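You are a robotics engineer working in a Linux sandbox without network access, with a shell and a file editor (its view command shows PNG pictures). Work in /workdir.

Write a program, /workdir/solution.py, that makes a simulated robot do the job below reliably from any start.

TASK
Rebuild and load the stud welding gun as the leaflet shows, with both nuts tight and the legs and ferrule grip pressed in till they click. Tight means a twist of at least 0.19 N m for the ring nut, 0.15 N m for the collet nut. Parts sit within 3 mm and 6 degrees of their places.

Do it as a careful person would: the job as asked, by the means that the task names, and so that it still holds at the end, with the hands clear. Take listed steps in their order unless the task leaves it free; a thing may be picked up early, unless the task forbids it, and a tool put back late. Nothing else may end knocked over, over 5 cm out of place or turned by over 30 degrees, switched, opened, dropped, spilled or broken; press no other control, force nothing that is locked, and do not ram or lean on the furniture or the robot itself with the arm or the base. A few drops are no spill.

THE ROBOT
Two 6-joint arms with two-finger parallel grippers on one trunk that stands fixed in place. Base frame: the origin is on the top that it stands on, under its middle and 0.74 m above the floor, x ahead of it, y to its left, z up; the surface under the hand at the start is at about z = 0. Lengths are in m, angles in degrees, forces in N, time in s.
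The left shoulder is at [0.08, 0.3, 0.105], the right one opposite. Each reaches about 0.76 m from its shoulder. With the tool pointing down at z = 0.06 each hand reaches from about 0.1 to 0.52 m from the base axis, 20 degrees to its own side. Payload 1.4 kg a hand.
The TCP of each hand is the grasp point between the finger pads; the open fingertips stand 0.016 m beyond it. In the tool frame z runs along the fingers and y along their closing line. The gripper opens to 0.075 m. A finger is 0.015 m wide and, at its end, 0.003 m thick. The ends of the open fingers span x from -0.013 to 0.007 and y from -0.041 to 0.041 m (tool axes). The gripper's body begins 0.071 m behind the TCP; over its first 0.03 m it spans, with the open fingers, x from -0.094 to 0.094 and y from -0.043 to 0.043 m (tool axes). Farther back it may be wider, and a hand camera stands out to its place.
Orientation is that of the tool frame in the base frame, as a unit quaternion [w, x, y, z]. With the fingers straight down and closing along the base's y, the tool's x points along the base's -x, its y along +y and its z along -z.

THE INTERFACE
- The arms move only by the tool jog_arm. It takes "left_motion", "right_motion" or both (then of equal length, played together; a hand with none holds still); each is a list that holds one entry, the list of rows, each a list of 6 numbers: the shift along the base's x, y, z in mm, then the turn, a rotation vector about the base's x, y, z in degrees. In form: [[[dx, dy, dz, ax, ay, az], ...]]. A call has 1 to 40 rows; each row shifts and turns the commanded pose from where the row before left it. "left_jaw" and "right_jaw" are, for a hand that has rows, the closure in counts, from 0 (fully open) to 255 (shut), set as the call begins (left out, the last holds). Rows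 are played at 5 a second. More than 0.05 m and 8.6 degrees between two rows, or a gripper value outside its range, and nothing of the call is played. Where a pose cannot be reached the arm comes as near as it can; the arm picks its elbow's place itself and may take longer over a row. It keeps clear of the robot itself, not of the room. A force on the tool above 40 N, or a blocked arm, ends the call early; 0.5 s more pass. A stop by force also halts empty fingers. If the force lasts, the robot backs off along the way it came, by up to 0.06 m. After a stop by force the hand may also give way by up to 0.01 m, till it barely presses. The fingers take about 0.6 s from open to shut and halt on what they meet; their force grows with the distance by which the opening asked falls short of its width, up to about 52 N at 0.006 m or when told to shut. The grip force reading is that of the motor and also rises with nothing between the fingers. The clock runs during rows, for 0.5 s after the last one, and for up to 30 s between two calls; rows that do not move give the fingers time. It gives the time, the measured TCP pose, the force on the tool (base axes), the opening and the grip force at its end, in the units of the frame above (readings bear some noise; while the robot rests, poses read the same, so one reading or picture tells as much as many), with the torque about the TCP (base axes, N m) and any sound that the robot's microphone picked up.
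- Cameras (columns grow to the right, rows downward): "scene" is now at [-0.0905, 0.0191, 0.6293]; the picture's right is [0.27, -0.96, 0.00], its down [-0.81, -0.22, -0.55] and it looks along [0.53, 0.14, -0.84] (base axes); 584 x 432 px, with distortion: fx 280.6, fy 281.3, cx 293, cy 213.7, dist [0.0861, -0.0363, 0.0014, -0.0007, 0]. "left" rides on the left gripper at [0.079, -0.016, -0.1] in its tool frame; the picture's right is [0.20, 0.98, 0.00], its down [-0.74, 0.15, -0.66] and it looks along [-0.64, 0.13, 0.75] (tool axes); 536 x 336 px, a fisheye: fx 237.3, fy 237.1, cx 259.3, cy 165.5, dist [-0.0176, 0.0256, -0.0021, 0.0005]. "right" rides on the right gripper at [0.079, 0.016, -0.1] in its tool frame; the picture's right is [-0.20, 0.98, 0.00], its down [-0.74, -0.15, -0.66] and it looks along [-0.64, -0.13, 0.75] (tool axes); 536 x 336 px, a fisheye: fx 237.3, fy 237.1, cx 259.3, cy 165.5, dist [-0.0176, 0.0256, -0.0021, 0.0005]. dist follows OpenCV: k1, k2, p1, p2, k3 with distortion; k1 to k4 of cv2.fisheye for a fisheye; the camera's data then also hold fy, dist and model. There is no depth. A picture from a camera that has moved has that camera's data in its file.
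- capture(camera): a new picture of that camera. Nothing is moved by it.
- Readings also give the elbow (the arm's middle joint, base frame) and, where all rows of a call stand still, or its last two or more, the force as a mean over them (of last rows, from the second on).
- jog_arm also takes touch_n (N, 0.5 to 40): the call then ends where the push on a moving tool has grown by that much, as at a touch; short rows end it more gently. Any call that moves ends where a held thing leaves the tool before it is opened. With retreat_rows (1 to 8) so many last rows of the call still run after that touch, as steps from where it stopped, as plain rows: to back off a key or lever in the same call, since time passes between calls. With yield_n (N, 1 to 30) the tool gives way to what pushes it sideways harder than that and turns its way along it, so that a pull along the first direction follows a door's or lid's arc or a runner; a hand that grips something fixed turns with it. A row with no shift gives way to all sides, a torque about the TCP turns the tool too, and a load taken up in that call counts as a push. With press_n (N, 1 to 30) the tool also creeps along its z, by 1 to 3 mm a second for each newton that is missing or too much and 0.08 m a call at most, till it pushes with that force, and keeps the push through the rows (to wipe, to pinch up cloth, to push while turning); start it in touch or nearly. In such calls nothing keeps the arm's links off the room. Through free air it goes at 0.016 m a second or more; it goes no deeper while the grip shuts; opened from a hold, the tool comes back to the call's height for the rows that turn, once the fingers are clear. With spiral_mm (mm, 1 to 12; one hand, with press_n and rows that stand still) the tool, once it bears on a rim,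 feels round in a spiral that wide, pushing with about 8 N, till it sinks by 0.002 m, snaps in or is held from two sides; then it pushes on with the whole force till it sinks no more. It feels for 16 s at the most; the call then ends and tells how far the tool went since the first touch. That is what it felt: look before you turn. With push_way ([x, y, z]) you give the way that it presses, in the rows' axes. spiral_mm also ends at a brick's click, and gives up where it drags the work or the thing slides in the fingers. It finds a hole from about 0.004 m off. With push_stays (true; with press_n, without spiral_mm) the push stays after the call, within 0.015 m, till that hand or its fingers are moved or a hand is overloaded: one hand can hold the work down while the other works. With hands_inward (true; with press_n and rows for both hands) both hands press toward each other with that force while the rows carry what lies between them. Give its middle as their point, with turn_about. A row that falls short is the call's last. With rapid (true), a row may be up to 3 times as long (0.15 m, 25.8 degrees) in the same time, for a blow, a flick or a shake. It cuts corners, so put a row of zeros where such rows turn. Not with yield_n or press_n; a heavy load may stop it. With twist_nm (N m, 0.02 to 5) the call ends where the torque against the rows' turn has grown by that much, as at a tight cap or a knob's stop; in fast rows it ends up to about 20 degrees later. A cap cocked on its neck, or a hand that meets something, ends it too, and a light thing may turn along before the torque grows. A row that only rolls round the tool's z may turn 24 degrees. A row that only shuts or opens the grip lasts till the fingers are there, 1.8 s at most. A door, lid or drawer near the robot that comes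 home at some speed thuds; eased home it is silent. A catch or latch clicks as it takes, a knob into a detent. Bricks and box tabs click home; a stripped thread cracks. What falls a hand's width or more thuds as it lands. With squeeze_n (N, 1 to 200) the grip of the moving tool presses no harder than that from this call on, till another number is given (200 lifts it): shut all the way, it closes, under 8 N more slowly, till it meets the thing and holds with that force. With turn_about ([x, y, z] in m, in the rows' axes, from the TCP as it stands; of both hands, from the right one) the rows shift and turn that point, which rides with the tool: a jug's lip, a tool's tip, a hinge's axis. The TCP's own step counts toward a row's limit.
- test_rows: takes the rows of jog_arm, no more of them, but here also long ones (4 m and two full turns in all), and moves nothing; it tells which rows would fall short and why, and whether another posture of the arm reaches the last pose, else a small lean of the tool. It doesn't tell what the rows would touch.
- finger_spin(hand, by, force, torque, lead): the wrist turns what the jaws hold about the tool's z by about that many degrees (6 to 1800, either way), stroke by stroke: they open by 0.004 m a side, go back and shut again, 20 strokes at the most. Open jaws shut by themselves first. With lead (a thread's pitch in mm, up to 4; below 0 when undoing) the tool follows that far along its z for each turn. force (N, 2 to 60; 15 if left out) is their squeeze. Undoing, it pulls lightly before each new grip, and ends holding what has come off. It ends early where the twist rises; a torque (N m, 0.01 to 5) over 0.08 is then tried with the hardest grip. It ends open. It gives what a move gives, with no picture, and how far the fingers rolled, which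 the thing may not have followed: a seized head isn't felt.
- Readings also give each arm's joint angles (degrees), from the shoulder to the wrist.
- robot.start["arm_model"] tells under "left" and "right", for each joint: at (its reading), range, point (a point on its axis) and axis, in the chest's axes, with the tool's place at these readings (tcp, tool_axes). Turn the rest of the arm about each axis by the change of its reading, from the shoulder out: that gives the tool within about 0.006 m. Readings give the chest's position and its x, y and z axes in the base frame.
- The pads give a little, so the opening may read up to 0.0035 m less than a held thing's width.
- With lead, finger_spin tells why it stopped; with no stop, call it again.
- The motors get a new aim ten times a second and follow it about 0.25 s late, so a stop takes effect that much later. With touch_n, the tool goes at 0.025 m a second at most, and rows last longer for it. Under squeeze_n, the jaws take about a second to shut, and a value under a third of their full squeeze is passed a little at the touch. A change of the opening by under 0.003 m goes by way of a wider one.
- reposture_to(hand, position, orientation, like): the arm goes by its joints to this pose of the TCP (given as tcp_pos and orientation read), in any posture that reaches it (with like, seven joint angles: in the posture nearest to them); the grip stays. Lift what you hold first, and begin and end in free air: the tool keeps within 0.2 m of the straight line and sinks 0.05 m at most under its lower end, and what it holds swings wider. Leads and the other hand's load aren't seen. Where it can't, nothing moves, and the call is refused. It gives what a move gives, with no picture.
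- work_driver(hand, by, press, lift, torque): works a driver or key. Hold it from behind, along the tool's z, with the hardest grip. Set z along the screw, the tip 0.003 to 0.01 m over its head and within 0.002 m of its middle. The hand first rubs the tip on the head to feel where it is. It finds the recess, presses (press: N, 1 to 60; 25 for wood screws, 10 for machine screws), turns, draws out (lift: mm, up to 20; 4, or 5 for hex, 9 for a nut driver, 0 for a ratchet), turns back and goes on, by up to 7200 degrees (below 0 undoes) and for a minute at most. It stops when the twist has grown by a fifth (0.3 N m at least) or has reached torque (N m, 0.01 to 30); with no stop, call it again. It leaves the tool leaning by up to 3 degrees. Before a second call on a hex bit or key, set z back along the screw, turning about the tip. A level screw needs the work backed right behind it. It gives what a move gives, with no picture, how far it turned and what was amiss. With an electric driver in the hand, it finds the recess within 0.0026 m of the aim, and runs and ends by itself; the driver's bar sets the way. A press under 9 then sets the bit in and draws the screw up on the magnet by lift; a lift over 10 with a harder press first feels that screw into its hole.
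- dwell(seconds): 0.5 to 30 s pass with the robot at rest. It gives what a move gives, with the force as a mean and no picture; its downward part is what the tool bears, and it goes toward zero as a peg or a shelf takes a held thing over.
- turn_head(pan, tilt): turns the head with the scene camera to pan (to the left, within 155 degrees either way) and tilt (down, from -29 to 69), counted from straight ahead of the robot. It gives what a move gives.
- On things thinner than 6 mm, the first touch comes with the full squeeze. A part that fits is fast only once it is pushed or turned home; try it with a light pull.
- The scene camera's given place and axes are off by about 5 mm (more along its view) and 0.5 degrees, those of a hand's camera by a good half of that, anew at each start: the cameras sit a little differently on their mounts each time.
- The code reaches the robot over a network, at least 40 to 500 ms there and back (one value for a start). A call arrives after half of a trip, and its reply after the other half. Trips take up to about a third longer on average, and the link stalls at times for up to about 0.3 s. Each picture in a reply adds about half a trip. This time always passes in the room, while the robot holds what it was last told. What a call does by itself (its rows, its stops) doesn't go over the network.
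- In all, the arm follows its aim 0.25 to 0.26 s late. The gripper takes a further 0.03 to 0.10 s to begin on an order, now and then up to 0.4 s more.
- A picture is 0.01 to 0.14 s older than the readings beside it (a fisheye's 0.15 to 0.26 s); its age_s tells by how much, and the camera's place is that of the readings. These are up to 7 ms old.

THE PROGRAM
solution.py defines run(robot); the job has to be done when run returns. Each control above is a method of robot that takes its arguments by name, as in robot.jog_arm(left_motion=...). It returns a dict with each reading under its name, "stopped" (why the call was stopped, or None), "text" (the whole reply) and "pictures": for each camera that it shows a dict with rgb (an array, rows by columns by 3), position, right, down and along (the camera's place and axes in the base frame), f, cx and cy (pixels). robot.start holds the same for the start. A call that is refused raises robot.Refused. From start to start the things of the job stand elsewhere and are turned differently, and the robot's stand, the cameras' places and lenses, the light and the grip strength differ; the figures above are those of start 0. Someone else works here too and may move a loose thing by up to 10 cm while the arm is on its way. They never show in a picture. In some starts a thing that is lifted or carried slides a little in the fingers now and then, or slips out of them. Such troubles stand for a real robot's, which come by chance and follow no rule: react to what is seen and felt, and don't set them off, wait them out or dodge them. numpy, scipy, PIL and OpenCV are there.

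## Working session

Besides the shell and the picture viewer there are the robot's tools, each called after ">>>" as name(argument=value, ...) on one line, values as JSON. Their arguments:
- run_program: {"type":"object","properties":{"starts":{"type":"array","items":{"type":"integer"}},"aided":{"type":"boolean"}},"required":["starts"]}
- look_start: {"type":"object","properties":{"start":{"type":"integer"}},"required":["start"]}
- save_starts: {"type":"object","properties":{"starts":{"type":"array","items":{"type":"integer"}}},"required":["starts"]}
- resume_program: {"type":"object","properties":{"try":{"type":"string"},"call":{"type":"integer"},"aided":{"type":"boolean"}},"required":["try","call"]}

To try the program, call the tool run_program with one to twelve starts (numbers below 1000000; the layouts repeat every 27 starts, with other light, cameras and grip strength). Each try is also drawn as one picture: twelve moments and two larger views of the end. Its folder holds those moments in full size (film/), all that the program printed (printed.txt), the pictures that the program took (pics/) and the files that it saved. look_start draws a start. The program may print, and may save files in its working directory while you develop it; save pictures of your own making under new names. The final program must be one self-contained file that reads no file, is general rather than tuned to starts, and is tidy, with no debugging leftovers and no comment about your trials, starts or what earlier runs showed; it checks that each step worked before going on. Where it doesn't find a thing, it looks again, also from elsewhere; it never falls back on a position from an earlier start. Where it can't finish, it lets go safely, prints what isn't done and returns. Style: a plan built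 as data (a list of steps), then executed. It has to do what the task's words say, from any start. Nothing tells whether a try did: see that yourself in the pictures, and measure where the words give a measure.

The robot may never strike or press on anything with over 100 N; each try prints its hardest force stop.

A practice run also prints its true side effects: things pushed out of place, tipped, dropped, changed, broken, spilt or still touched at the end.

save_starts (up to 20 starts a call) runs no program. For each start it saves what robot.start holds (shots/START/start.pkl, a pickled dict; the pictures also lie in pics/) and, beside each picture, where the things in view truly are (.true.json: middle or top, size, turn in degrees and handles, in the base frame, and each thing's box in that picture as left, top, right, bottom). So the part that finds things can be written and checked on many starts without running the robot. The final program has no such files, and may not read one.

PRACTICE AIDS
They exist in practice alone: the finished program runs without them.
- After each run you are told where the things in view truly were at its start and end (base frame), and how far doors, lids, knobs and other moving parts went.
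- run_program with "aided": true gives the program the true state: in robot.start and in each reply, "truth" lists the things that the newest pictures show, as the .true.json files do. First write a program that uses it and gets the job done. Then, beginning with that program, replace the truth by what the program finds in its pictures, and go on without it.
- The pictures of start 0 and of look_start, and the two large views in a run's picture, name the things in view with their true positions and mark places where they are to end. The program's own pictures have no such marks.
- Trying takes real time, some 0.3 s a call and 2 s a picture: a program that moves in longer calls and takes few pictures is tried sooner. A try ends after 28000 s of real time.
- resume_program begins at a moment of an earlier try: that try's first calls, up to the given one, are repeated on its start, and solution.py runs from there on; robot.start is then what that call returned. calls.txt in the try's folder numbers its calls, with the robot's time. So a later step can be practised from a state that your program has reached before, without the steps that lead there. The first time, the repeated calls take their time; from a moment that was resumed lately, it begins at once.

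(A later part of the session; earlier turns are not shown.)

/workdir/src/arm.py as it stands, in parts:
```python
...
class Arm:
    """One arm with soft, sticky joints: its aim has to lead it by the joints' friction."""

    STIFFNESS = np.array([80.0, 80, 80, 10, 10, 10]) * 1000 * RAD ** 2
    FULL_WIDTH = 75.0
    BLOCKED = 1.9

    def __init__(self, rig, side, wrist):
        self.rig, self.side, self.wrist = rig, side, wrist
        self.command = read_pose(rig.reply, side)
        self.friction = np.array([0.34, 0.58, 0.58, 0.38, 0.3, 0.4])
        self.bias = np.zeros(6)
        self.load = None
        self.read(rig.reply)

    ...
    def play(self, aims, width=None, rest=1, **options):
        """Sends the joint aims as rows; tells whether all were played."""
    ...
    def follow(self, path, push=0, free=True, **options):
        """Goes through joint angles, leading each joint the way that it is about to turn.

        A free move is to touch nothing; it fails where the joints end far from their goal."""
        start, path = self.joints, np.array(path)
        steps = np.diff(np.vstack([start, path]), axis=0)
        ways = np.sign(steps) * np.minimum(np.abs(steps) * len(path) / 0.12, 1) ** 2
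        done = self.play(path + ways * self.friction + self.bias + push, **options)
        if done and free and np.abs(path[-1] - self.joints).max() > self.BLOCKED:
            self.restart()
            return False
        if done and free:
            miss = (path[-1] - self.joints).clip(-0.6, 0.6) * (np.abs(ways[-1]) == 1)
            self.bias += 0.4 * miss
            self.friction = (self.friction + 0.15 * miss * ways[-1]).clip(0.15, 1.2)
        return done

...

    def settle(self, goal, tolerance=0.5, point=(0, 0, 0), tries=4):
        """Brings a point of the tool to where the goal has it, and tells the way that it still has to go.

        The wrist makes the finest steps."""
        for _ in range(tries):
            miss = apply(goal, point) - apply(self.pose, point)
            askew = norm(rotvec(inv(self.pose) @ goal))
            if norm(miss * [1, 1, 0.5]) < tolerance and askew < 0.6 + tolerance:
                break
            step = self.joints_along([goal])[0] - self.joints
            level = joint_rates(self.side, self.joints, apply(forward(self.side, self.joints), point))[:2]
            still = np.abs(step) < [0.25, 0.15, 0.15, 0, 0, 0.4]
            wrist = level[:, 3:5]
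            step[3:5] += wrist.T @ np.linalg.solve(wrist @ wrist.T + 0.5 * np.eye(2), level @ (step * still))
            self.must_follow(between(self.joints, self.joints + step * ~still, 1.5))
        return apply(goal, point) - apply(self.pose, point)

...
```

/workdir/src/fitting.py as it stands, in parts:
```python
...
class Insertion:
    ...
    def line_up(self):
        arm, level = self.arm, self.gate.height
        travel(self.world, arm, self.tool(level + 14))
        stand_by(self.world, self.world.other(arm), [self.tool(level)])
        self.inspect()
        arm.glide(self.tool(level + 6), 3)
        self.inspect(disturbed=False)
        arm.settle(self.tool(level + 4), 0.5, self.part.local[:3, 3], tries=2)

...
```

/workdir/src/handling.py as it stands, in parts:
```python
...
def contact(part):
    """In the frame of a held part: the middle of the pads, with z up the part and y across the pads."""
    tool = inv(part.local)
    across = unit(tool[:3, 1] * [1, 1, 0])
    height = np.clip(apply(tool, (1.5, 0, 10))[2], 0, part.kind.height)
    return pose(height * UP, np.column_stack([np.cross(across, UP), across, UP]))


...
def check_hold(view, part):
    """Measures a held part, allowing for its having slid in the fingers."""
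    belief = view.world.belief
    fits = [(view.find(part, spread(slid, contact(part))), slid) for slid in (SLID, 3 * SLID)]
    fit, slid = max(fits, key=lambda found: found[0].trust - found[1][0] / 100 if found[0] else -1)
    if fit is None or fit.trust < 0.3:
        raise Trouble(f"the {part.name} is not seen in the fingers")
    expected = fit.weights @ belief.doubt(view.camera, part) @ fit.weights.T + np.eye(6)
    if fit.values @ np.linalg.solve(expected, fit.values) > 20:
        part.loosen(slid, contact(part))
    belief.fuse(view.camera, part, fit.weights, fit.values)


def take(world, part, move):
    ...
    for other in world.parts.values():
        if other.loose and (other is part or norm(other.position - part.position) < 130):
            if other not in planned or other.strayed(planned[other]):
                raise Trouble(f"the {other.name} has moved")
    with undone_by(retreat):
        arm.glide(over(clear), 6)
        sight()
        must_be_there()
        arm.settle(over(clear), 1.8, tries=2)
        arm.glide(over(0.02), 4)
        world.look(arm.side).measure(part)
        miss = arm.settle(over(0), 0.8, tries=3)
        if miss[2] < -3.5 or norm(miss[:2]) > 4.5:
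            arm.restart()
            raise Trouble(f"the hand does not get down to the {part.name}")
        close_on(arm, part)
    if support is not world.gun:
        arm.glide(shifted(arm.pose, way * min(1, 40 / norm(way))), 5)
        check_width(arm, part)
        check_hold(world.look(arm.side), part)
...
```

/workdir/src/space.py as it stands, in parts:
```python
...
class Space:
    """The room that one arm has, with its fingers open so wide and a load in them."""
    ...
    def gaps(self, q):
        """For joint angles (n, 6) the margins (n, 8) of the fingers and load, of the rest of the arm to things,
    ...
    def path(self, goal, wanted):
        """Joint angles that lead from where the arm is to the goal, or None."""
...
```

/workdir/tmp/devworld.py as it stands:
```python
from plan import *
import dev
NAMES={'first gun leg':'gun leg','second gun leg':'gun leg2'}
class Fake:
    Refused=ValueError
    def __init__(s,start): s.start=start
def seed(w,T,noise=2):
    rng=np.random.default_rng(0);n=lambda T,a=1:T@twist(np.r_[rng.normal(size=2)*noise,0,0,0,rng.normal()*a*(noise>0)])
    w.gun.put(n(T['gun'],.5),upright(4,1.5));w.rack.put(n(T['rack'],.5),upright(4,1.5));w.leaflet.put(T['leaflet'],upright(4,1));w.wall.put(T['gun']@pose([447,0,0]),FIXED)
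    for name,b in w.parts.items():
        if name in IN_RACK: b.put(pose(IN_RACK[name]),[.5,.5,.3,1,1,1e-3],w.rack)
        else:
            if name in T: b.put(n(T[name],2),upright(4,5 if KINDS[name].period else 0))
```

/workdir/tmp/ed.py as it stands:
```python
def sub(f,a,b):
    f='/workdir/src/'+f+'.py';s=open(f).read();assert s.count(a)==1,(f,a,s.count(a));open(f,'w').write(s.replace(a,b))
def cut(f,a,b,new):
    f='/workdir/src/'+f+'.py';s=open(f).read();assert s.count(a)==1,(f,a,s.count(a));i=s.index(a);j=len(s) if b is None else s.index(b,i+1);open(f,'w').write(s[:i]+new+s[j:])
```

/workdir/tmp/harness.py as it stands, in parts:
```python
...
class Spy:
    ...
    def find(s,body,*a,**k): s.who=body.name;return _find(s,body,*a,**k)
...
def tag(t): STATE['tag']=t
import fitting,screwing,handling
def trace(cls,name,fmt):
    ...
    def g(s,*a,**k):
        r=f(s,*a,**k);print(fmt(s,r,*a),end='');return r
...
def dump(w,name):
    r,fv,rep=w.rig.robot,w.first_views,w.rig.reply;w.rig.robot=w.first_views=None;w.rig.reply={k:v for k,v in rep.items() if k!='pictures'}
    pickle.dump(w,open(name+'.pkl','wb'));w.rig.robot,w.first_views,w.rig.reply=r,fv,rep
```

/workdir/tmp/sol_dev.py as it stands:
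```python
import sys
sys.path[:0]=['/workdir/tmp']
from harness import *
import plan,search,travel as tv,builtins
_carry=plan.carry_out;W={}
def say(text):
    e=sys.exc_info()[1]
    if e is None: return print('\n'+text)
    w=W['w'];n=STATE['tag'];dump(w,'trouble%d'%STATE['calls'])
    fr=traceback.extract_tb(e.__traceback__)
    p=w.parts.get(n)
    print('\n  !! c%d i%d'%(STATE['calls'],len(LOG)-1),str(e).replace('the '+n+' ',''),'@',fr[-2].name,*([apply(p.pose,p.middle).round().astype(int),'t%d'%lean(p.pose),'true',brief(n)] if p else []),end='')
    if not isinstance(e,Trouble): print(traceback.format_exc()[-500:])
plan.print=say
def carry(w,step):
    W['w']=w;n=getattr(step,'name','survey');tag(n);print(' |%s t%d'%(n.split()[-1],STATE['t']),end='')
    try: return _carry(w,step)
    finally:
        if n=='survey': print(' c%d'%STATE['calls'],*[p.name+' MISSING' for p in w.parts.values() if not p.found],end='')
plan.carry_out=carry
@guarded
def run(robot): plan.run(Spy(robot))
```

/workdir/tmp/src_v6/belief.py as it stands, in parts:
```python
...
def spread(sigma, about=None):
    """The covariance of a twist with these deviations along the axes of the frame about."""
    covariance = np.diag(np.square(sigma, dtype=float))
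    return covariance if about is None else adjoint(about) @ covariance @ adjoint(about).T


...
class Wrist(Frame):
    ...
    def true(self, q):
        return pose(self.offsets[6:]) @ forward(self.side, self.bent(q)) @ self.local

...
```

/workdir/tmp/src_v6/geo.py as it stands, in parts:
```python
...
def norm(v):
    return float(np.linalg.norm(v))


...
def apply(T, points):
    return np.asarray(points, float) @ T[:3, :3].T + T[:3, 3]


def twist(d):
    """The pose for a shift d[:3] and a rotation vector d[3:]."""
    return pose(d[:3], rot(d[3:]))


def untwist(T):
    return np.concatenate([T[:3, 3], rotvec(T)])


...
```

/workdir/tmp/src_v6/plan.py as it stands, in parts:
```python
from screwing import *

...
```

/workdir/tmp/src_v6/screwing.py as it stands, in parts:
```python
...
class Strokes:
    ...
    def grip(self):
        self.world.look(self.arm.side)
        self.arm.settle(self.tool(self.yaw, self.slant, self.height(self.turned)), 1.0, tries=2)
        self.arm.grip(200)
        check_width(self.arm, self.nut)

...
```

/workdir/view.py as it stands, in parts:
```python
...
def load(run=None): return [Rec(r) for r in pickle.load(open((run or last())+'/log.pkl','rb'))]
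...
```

View /workdir/tmp/a.png

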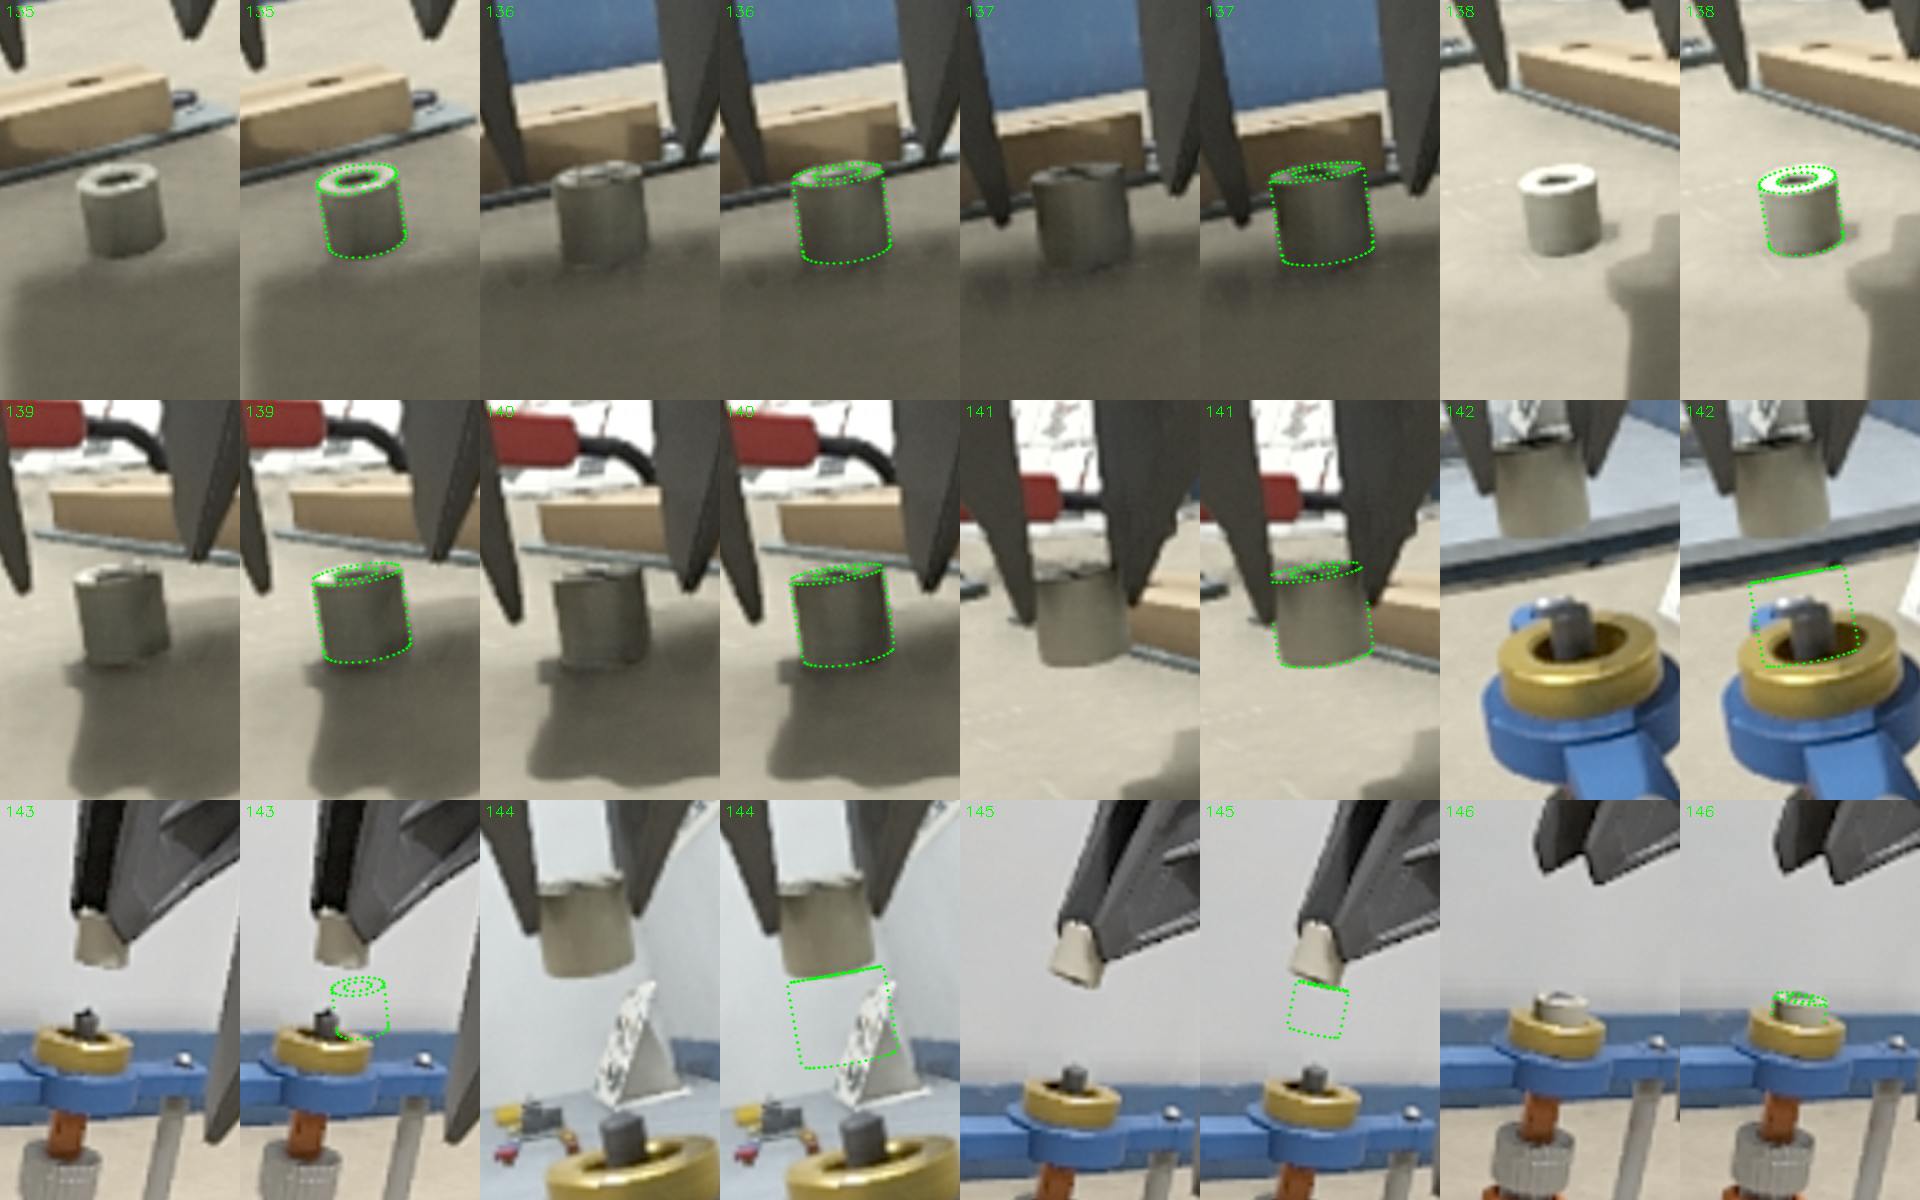

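```bash
cd /workdir && cat > tmp/q16.py <<'EOF'
from harness import *
import glob
n=0;tr={}
for d in sorted(glob.glob('/workdir/runs/0[34]*/log.pkl')):
    run=d.split('/')[-2]
    if int(run[:3])<35: continue
    try: L=pickle.load(open(d,'rb'))
    except Exception as e: continue
    for i,r in enumerate(L):
        name=r['tag']
        if r.get('parents',{}).get(name)!=r['cam']: continue
        f=[f for f in r['fits'] if f[0]==name]
        if len(f)!=2: continue
        n+=1;tr.setdefault(name,[]).append(f[0][1])
        dd=untwist(inv(f[0][4])@f[1][4]);k=KINDS[name]
        mv=lambda t:norm(apply(twist(t),(0,0,k.height/2))-(0,0,k.height/2))
        pick=int(f[1][1]-0.075>f[0][1]-0.025)
        if pick and (mv(dd)>2 or norm(dd[3:5])>5) or mv(f[pick][3])>3.5 or norm(f[pick][3][3:5])>8:
            print(run,i,name.split()[-1],'pick',pick,*['| %.2f %s z%.0f t%.0f'%(g[1],'%.0f'%mv(g[3]),(apply(twist(g[3]),(0,0,k.height/2))[2]-k.height/2),norm(g[3][3:5])) for g in f])
print(n)
for k,v in tr.items(): print(k,np.percentile(v,[0,5,25,50,95]).round(2))
EOF
./py tmp/q16.py
```

```text
035_start110 19 piston pick 1 | 0.37 3 z-1 t5 | 0.62 15 z-14 t3
035_start114 148 grip pick 0 | 0.59 2 z-2 t8 | 0.63 3 z-2 t8
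035_start114 154 ferrule pick 1 | 0.59 0 z-0 t0 | 0.64 1 z0 t6
035_start117 67 nut pick 0 | 0.69 4 z2 t1 | 0.68 4 z2 t1
035_start117 139 ferrule pick 0 | 0.65 6 z2 t2 | 0.65 7 z3 t2
035_start120 11 spring pick 1 | 0.58 0 z0 t1 | 0.65 1 z0 t12
035_start127 148 ferrule pick 0 | 0.68 7 z2 t1 | 0.70 8 z3 t5
035_start131 12 spring pick 0 | 0.63 2 z-2 t9 | 0.63 3 z-2 t9
035_start131 102 leg pick 0 | 0.62 7 z-2 t4 | 0.63 8 z-3 t6
035_start133 62 piston pick 0 | 0.42 3 z-0 t8 | 0.43 3 z-0 t9
035_start133 72 piston pick 0 | 0.40 4 z1 t7 | 0.44 3 z1 t4
036_start135 46 leg pick 0 | 0.69 4 z-1 t1 | 0.69 3 z-1 t0
037_start110 166 leg pick 0 | 0.68 4 z-3 t5 | 0.72 13 z-13 t5
037_start110 174 leg pick 0 | 0.59 5 z0 t7 | 0.60 5 z-0 t5
037_start110 176 leg pick 0 | 0.64 4 z-3 t1 | 0.66 7 z-7 t1
037_start110 178 leg pick 0 | 0.68 4 z-4 t1 | 0.68 4 z-4 t2
037_start110 180 leg pick 1 | 0.68 1 z-0 t1 | 0.77 13 z-13 t2
037_start110 186 leg pick 1 | 0.64 3 z-3 t1 | 0.73 11 z11 t6
037_start110 190 leg pick 0 | 0.36 12 z-4 t20 | 0.27 14 z-4 t16
037_start110 192 leg pick 0 | 0.36 6 z-5 t6 | 0.39 6 z-5 t9
037_start110 194 leg pick 0 | 0.32 12 z-3 t12 | 0.35 13 z-5 t11
037_start110 196 leg pick 0 | 0.62 15 z-8 t15 | 0.42 19 z-11 t16
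037_start133 113 stud pick 1 | 0.53 1 z-0 t1 | 0.61 2 z-1 t9
040_start204 12 spring pick 0 | 0.53 4 z3 t2 | 0.55 5 z4 t1
040_start205 15 spring pick 0 | 0.62 1 z0 t10 | 0.59 1 z0 t11
040_start205 123 leg pick 0 | 0.68 4 z0 t4 | 0.68 4 z0 t3
040_start205 133 leg pick 0 | 0.65 4 z-0 t1 | 0.66 4 z-0 t1
040_start209 140 grip pick 0 | 0.67 1 z-1 t8 | 0.67 2 z-2 t8
040_start210 11 spring pick 1 | 0.59 2 z-1 t1 | 0.65 2 z-2 t11
040_start210 12 spring pick 0 | 0.63 2 z2 t11 | 0.62 2 z2 t13
040_start218 19 piston pick 0 | 0.54 5 z3 t1 | 0.54 6 z4 t2
040_start236 106 leg pick 0 | 0.65 5 z-1 t1 | 0.58 5 z-5 t1
040_start236 108 leg pick 0 | 0.63 4 z-4 t0 | 0.63 9 z-6 t7
040_start236 110 leg pick 1 | 0.61 3 z-2 t7 | 0.69 9 z-8 t6
040_start236 112 leg pick 1 | 0.67 1 z-0 t1 | 0.84 11 z-11 t2
041_start245 75 nut pick 0 | 0.66 4 z2 t0 | 0.65 4 z2 t0
041_start252 101 leg pick 1 | 0.67 2 z0 t1 | 0.74 4 z-0 t3
041_start252 139 ferrule pick 0 | 0.60 4 z2 t1 | 0.60 4 z2 t1
041_start253 158 ferrule pick 0 | 0.68 3 z1 t9 | 0.56 19 z-17 t6
041_start258 19 piston pick 0 | 0.59 4 z4 t0 | 0.61 3 z3 t0
041_start258 98 leg pick 0 | 0.74 4 z-0 t2 | 0.77 4 z-0 t2
041_start258 142 ferrule pick 1 | 0.59 1 z0 t0 | 0.71 24 z-22 t19
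041_start258 144 ferrule pick 0 | 0.48 7 z7 t3 | 0.48 7 z7 t3
041_start259 159 ferrule pick 0 | 0.69 5 z5 t0 | 0.68 5 z5 t1
041_start263 11 spring pick 0 | 0.55 5 z-2 t10 | 0.53 9 z-4 t28
041_start263 12 spring pick 0 | 0.63 4 z-4 t8 | 0.62 4 z-4 t9
041_start264 11 spring pick 0 | 0.64 2 z-1 t9 | 0.68 1 z-1 t12
041_start264 12 spring pick 1 | 0.61 2 z-2 t5 | 0.67 3 z-3 t9
041_start264 14 spring pick 0 | 0.66 2 z2 t8 | 0.67 2 z2 t9
041_start264 67 bellows pick 0 | 0.60 4 z2 t5 | 0.58 5 z2 t5
041_start264 122 stud pick 1 | 0.39 2 z-0 t11 | 0.48 4 z-4 t24
1217
plunge spring [0.53 0.57 0.6  0.62 0.69]
gun piston [0.37 0.41 0.44 0.55 0.63]
ring nut [0.49 0.57 0.6  0.63 0.71]
dust bellows [0.45 0.51 0.56 0.63 0.76]
stud collet [0.62 0.64 0.7  0.74 0.81]
collet nut [0.54 0.62 0.66 0.69 0.74]
long weld stud [0.39 0.63 0.69 0.72 0.82]
first gun leg [0.32 0.57 0.66 0.71 0.83]
second gun leg [0.4  0.56 0.65 0.69 0.79]
foot plate [0.43 0.49 0.57 0.61 0.69]
ferrule grip [0.54 0.58 0.64 0.66 0.72]
ceramic ferrule [0.48 0.53 0.6  0.65 0.73]
```

```bash
cd /workdir && cat > tmp/q10.py <<'EOF'
from harness import *
run,c=sys.argv[1],int(sys.argv[2]);n=int(sys.argv[3]) if len(sys.argv)>3 else 12
w=pickle.load(open(f'/workdir/runs/{run}/trouble{c}.pkl','rb'));M=pickle.load(open(f'/workdir/runs/{run}/moves.pkl','rb'));print(run,c)
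for m in M:
    if c-n<m['call']<=c:
        arm=w.arms[m['side']];sp=Space(w,arm,m['width'],alone=True,ignore=[p for p in w.parts.values() if p.name==m['tag']]);T=arm.wrist.true(m['q1']);G=arm.wrist.true(m['path'][-1])
        print(m['call'],m['side'][0],m['q1'].round(),'step',(m['path'][-1]-m['q0']).round(1),'miss',(m['path'][-1]-m['q1']).round(1),T[:3,3].round(),(G-T)[:3,3].round(1),sp.gaps(m['path'][-1][None])[0].round().astype(int)[[0,1,2,7]],'b',m['bias'].round(1))
EOF
./py tmp/q10.py 041_start258 469; cat > tmp/e4.py <<'EOF'
import sys; sys.path.insert(0,'/workdir/tmp')
from ed import *
cut('handling','''    """Measures a held part, allowing''','''    if fit is None or fit.trust < 0.3:''','''    """Measures a held part, allowing for its having slid in the fingers: a little, or else far."""
    belief, slid = view.world.belief, SLID
    fit = view.find(part, spread(slid, contact(part)))
    if fit is None or fit.trust < 0.5:
        far = view.find(part, spread(3 * slid, contact(part)))
        if far is not None and far.trust > (fit.trust + 0.15 if fit else 0.45):
            fit, slid = far, 3 * slid
''')
EOF
python3 tmp/e4.py
```

```text
041_start258 469
458 r [ 62. -31.  56. -47. -43. -61.] step [ -8.3 -48.1  80.1   1.3 -18.9 -46.3] miss [ 0.7  1.2 -0.3  1.2 -0.4 -0.6] [ 220. -177.   63.] [-2.4 -1.6 -2.4] [79 55 58 45] b [-0.  -0.1 -0.3 -0.4 -0.1 -0. ]
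460 r [ 58. -27.  61. -58. -42. -55.] step [ -4.2   3.9   5.2 -11.4   1.3   5.2] miss [ 0.  -0.3  0.1 -0.1  0.1 -0.4] [ 234. -180.   33.] [-0.2  0.5  0.4] [61 52 31 18] b [ 0.2  0.1 -0.4 -0.1 -0.2 -0.2]
462 r [ 56. -25.  63. -63. -41. -53.] step [-2.2  1.1  1.6 -4.6  1.   2.3] miss [-0.1 -0.2 -0.1 -0.1  0.  -0. ] [ 240. -181.   24.] [0.8 0.7 1.2] [54 45 23 10] b [ 0.3 -0.  -0.4 -0.2 -0.2 -0.4]
464 r [ 56. -26.  63. -64. -41. -53.] step [-0.3  0.   0.  -0.5  0.   0. ] miss [-0.3  0.2  0.  -0.   0.2  0.3] [ 241. -179.   26.] [ 0.  -1.  -1.1] [53 45 22 10] b [ 0.2 -0.1 -0.4 -0.2 -0.2 -0.4]
465 r [ 56. -25.  63. -64. -41. -53.] step [-0.3  0.3  0.  -0.1  0.2  0.6] miss [-0.3 -0.7 -0.   0.   0.1  0.6] [ 241. -180.   22.] [ 0.8 -0.3  2.3] [53 45 22 10] b [ 0.1 -0.1 -0.4 -0.2 -0.2 -0.4]
466 r [ 56. -26.  63. -64. -41. -52.] step [-0.3 -0.7  0.  -0.   0.1  0.6] miss [ 0.   1.   0.  -0.   0.1 -0.2] [ 243. -179.   28.] [-1.  -0.7 -3.6] [53 45 22 10] b [ 0.  -0.4 -0.4 -0.2 -0.1 -0.2]
469 r [ 65. -30.  55. -44. -44. -64.] step [  9.5  -2.9  -7.6  19.5  -3.2 -12. ] miss [ 0.2  0.5  0.2  0.2 -0.3 -0.4] [ 213. -174.   64.] [-0.8 -1.2 -2.2] [90 50 59 47] b [0. 0. 0. 0. 0. 0.]
```

```bash
cd /workdir && cat > tmp/q17.py <<'EOF'
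from harness import *
import glob
R=[]
for d in sorted(glob.glob('/workdir/runs/04[01]*/moves.pkl')):
    M=pickle.load(open(d,'rb'))
    for side in SIDES:
        rows=[]
        for m in M:
            if m['side']!=side or not m['free'] or not m['done']: continue
            P=np.vstack([m['q0'],m['path']]);st=P[-1]-P[-2];ways=np.sign(st)*np.minimum(np.abs(st)*len(m['path'])/0.12,1)**2
            tau=sag(side,m['q1'])/np.maximum(COMPLIANCE,1e-9)
            rows.append(dict(s=ways*(np.abs(ways)==1),lead=m['a1']-m['q1'],tau=tau,moved=m['q1']-m['q0'],step=m['path'][-1]-m['q0'],q=m['q1'],miss=m['path'][-1]-m['q1'],b=m['bias'],f=m['friction'],v=np.abs(st),tag=m['tag']))
        R.append({k:np.array([r[k] for r in rows]) for k in rows[0]})
pickle.dump(R,open('/workdir/tmp/leads.pkl','wb'))
for j in range(6):
    co=[];res=[];res0=[];small=[]
    for r in R:
        k=(r['s'][:,j]!=0)&(np.abs(r['moved'][:,j])>0.1)
        if k.sum()<25: continue
        s,t,y=r['s'][k,j],r['tau'][k,j],r['lead'][k,j];sm=(np.abs(r['step'][k]).max(1)<2.5)*1.0
        A=np.column_stack([s,s*np.abs(t),np.ones_like(s),t,s*sm]);c=np.linalg.lstsq(A,y,rcond=None)[0];co.append(c);res+=list(y-A@c);res0+=list(r['miss'][k,j]);small+=list(sm)
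    small=np.array(small)>0
    print(j,'coef',np.median(co,0).round(3),'sd',np.std(co,0).round(3),'res',np.std(res).round(2),np.std(np.array(res)[small]).round(2),'now',np.std(res0).round(2),np.std(np.array(res0)[small]).round(2),small.sum(),'tau',np.percentile(np.concatenate([r['tau'][:,j] for r in R]),[5,95]).round(1))
EOF
./py tmp/q17.py
```

```text
0 coef [0.29 0.   0.   0.   0.03] sd [0.07 0.   0.13 0.   0.12] res 0.33 0.25 now 0.3 0.18 425 tau [0. 0.]
1 coef [ 0.18  0.07 -0.07 -0.01  0.02] sd [0.1  0.02 0.17 0.03 0.14] res 0.34 0.31 now 0.37 0.26 745 tau [-0.6 12.7]
2 coef [ 0.24  0.04  0.14 -0.02  0.02] sd [0.51 0.09 1.02 0.18 0.18] res 0.46 0.45 now 0.41 0.32 832 tau [4.8 6.8]
3 coef [ 0.36  0.04  0.02 -0.04  0.08] sd [0.19 0.17 0.37 0.3  0.14] res 0.39 0.39 now 0.38 0.3 962 tau [0.1 1.4]
4 coef [ 0.31  0.5   0.03 -0.24 -0.01] sd [0.12 0.56 0.19 0.57 0.12] res 0.32 0.26 now 0.33 0.22 815 tau [-0.3  0.3]
5 coef [ 0.38  0.   -0.02  0.    0.12] sd [0.07 0.   0.26 0.   0.22] res 0.42 0.4 now 0.35 0.26 289 tau [ 0. -0.]
```

```bash
cd /workdir && cat > tmp/q18.py <<'EOF'
import pickle,numpy as np
from scipy.optimize import minimize
R=pickle.load(open('/workdir/tmp/leads.pkl','rb'))
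n=max(len(r['s']) for r in R)
def pad(k): return np.array([np.pad(r[k],((0,n-len(r[k])),(0,0))) for r in R])
S,LEAD,TAU,MOV,STEP,MISS=map(pad,'s lead tau moved step miss'.split())
F0=np.array([0.3,0.2,0.3,0.4,0.35,0.42]);C=np.array([0,0.07,0.035,0,0,0])
small=np.abs(STEP).max(2,keepdims=True)<2.5;ok=(S!=0)&(np.abs(MOV)>0.1)
def simple(gb,gf,c=1):
    b=np.zeros((len(R),6));g=b.copy();E=[]
    for i in range(n):
        s=S[:,i];e=(LEAD[:,i]-b-s*(F0+g+(C*np.abs(TAU[:,i]) if c else C*6)))*(s!=0);E.append(e)
        far=np.abs(STEP[:,i]).max(1,keepdims=True)
        b+=gb*e.clip(-.6,.6);g+=gf*e.clip(-.6,.6)*s
    return np.stack(E,1)
def kf(x):
    sb,lb,sf,lf,r=np.exp(x)
    m=np.zeros((len(R),6,2));P=np.zeros((len(R),6,2,2));P[...,0,0]=sb**2;P[...,1,1]=sf**2;E=[]
    for i in range(n):
        s=S[:,i];d=np.abs(MOV[:,i]);k=np.stack([np.exp(-d/lb),np.exp(-d/lf)],-1)
        m=m*k;P=P*k[...,None]*k[...,None,:];P[...,0,0]+=sb**2*(1-k[...,0]**2);P[...,1,1]+=sf**2*(1-k[...,1]**2)
        H=np.stack([s*s,s],-1);e=(LEAD[:,i]-s*(F0+C*np.abs(TAU[:,i]))-(H*m).sum(-1))*(s!=0);E.append(e)
        PH=np.einsum('...ij,...j->...i',P,H);K=PH/((H*PH).sum(-1)+r*r)[...,None];m=m+K*e.clip(-1,1)[...,None];P=P-K[...,None]*PH[...,None,:]
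    return np.stack(E,1)
def rep(name,E): print('%-22s'%name,'all',np.array([E[...,j][ok[...,j]].std() for j in range(6)]).round(2),'small',np.array([E[...,j][(ok&small)[...,j]].std() for j in range(6)]).round(2))
rep('now',MISS)
for gb,gf in (0.4,0.15),(0.3,0.1),(0.5,0.1),(0.4,0.3),(0.6,0.2): rep('simple %g %g'%(gb,gf),simple(gb,gf))
rep('noload',simple(.4,.15,0))
cost=lambda x:(lambda E:(E[ok]**2).mean()+(E[ok&small]**2).mean())(kf(x))
r=minimize(cost,np.log([.3,20,.1,300,.15]),method='Nelder-Mead',options=dict(maxfev=200));print(np.exp(r.x).round(2));rep('kf',kf(r.x))
EOF
./py tmp/q18.py
```

```text
now                    all [0.3  0.37 0.41 0.38 0.33 0.35] small [0.18 0.26 0.32 0.3  0.22 0.26]
simple 0.4 0.15        all [0.31 0.32 0.42 0.38 0.33 0.36] small [0.2  0.25 0.35 0.3  0.23 0.28]
simple 0.3 0.1         all [0.31 0.32 0.42 0.38 0.33 0.36] small [0.21 0.26 0.36 0.31 0.22 0.29]
simple 0.5 0.1         all [0.31 0.32 0.42 0.38 0.33 0.36] small [0.2  0.24 0.34 0.29 0.22 0.27]
simple 0.4 0.3         all [0.32 0.33 0.44 0.4  0.34 0.38] small [0.21 0.27 0.36 0.32 0.24 0.29]
simple 0.6 0.2         all [0.32 0.33 0.43 0.39 0.35 0.37] small [0.21 0.25 0.35 0.3  0.23 0.28]
noload                 all [0.31 0.39 0.42 0.38 0.33 0.36] small [0.2  0.29 0.35 0.3  0.23 0.28]
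[4.4000e-01 6.0090e+01 6.0000e-02 8.1194e+02 2.3000e-01]
kf                     all [0.3  0.3  0.39 0.35 0.33 0.38] small [0.18 0.23 0.31 0.27 0.2  0.26]
```

```bash
cd /workdir && cat > tmp/e5.py <<'EOF'
import sys; sys.path.insert(0,'/workdir/tmp')
from ed import *
sub('arm','''    FULL_WIDTH = 75.0
''','''    FRICTION_PER_SAG = np.array([0, 1.4, 0, 0, 0, 0])
    FULL_WIDTH = 75.0
''')
sub('arm','[0.34, 0.58, 0.58, 0.38, 0.3, 0.4]','[0.3, 0.2, 0.52, 0.4, 0.33, 0.4]')
sub('arm','''        done = self.play(path + ways * self.friction + self.bias + push, **options)''','''        friction = self.friction + self.FRICTION_PER_SAG * np.abs(sag(self.side, path))
        done = self.play(path + ways * friction + self.bias + push, **options)''')
sub('arm','.clip(0.15, 1.2)','.clip(0.05, 1.2)')
sub('arm','''    def settle(self, goal, tolerance=0.5, point=(0, 0, 0), tries=4):''','''    def settle(self, goal, tolerance, point=(0, 0, 0), tries=2):''')
sub('arm','''        The wrist makes the finest steps."""
        for _ in range(tries):''','''        The wrist makes the finest steps; the tolerance grows with each try."""
        for slack in tolerance * (1 + 0.3 * np.arange(tries)):''')
sub('arm','< tolerance and askew < 0.6 + tolerance','< slack and askew < 0.6 + slack')
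sub('handling','1.8, tries=2)','1.8)')
sub('handling','0.8, tries=3)','0.8, tries=5)')
sub('fitting','self.part.local[:3, 3], tries=2)','self.part.local[:3, 3])')
sub('screwing','1.0, tries=2)','1.0)')
EOF
python3 tmp/e5.py && grep -n "friction" src/*.py && cp tmp/sol_dev.py solution.py
```

```text
src/arm.py:36:    """One arm with soft, sticky joints: its aim has to lead it by the joints' friction."""
src/arm.py:46:        self.friction = np.array([0.3, 0.2, 0.52, 0.4, 0.33, 0.4])
src/arm.py:111:        friction = self.friction + self.FRICTION_PER_SAG * np.abs(sag(self.side, path))
src/arm.py:112:        done = self.play(path + ways * friction + self.bias + push, **options)
src/arm.py:119:            self.friction = (self.friction + 0.15 * miss * ways[-1]).clip(0.05, 1.2)
```

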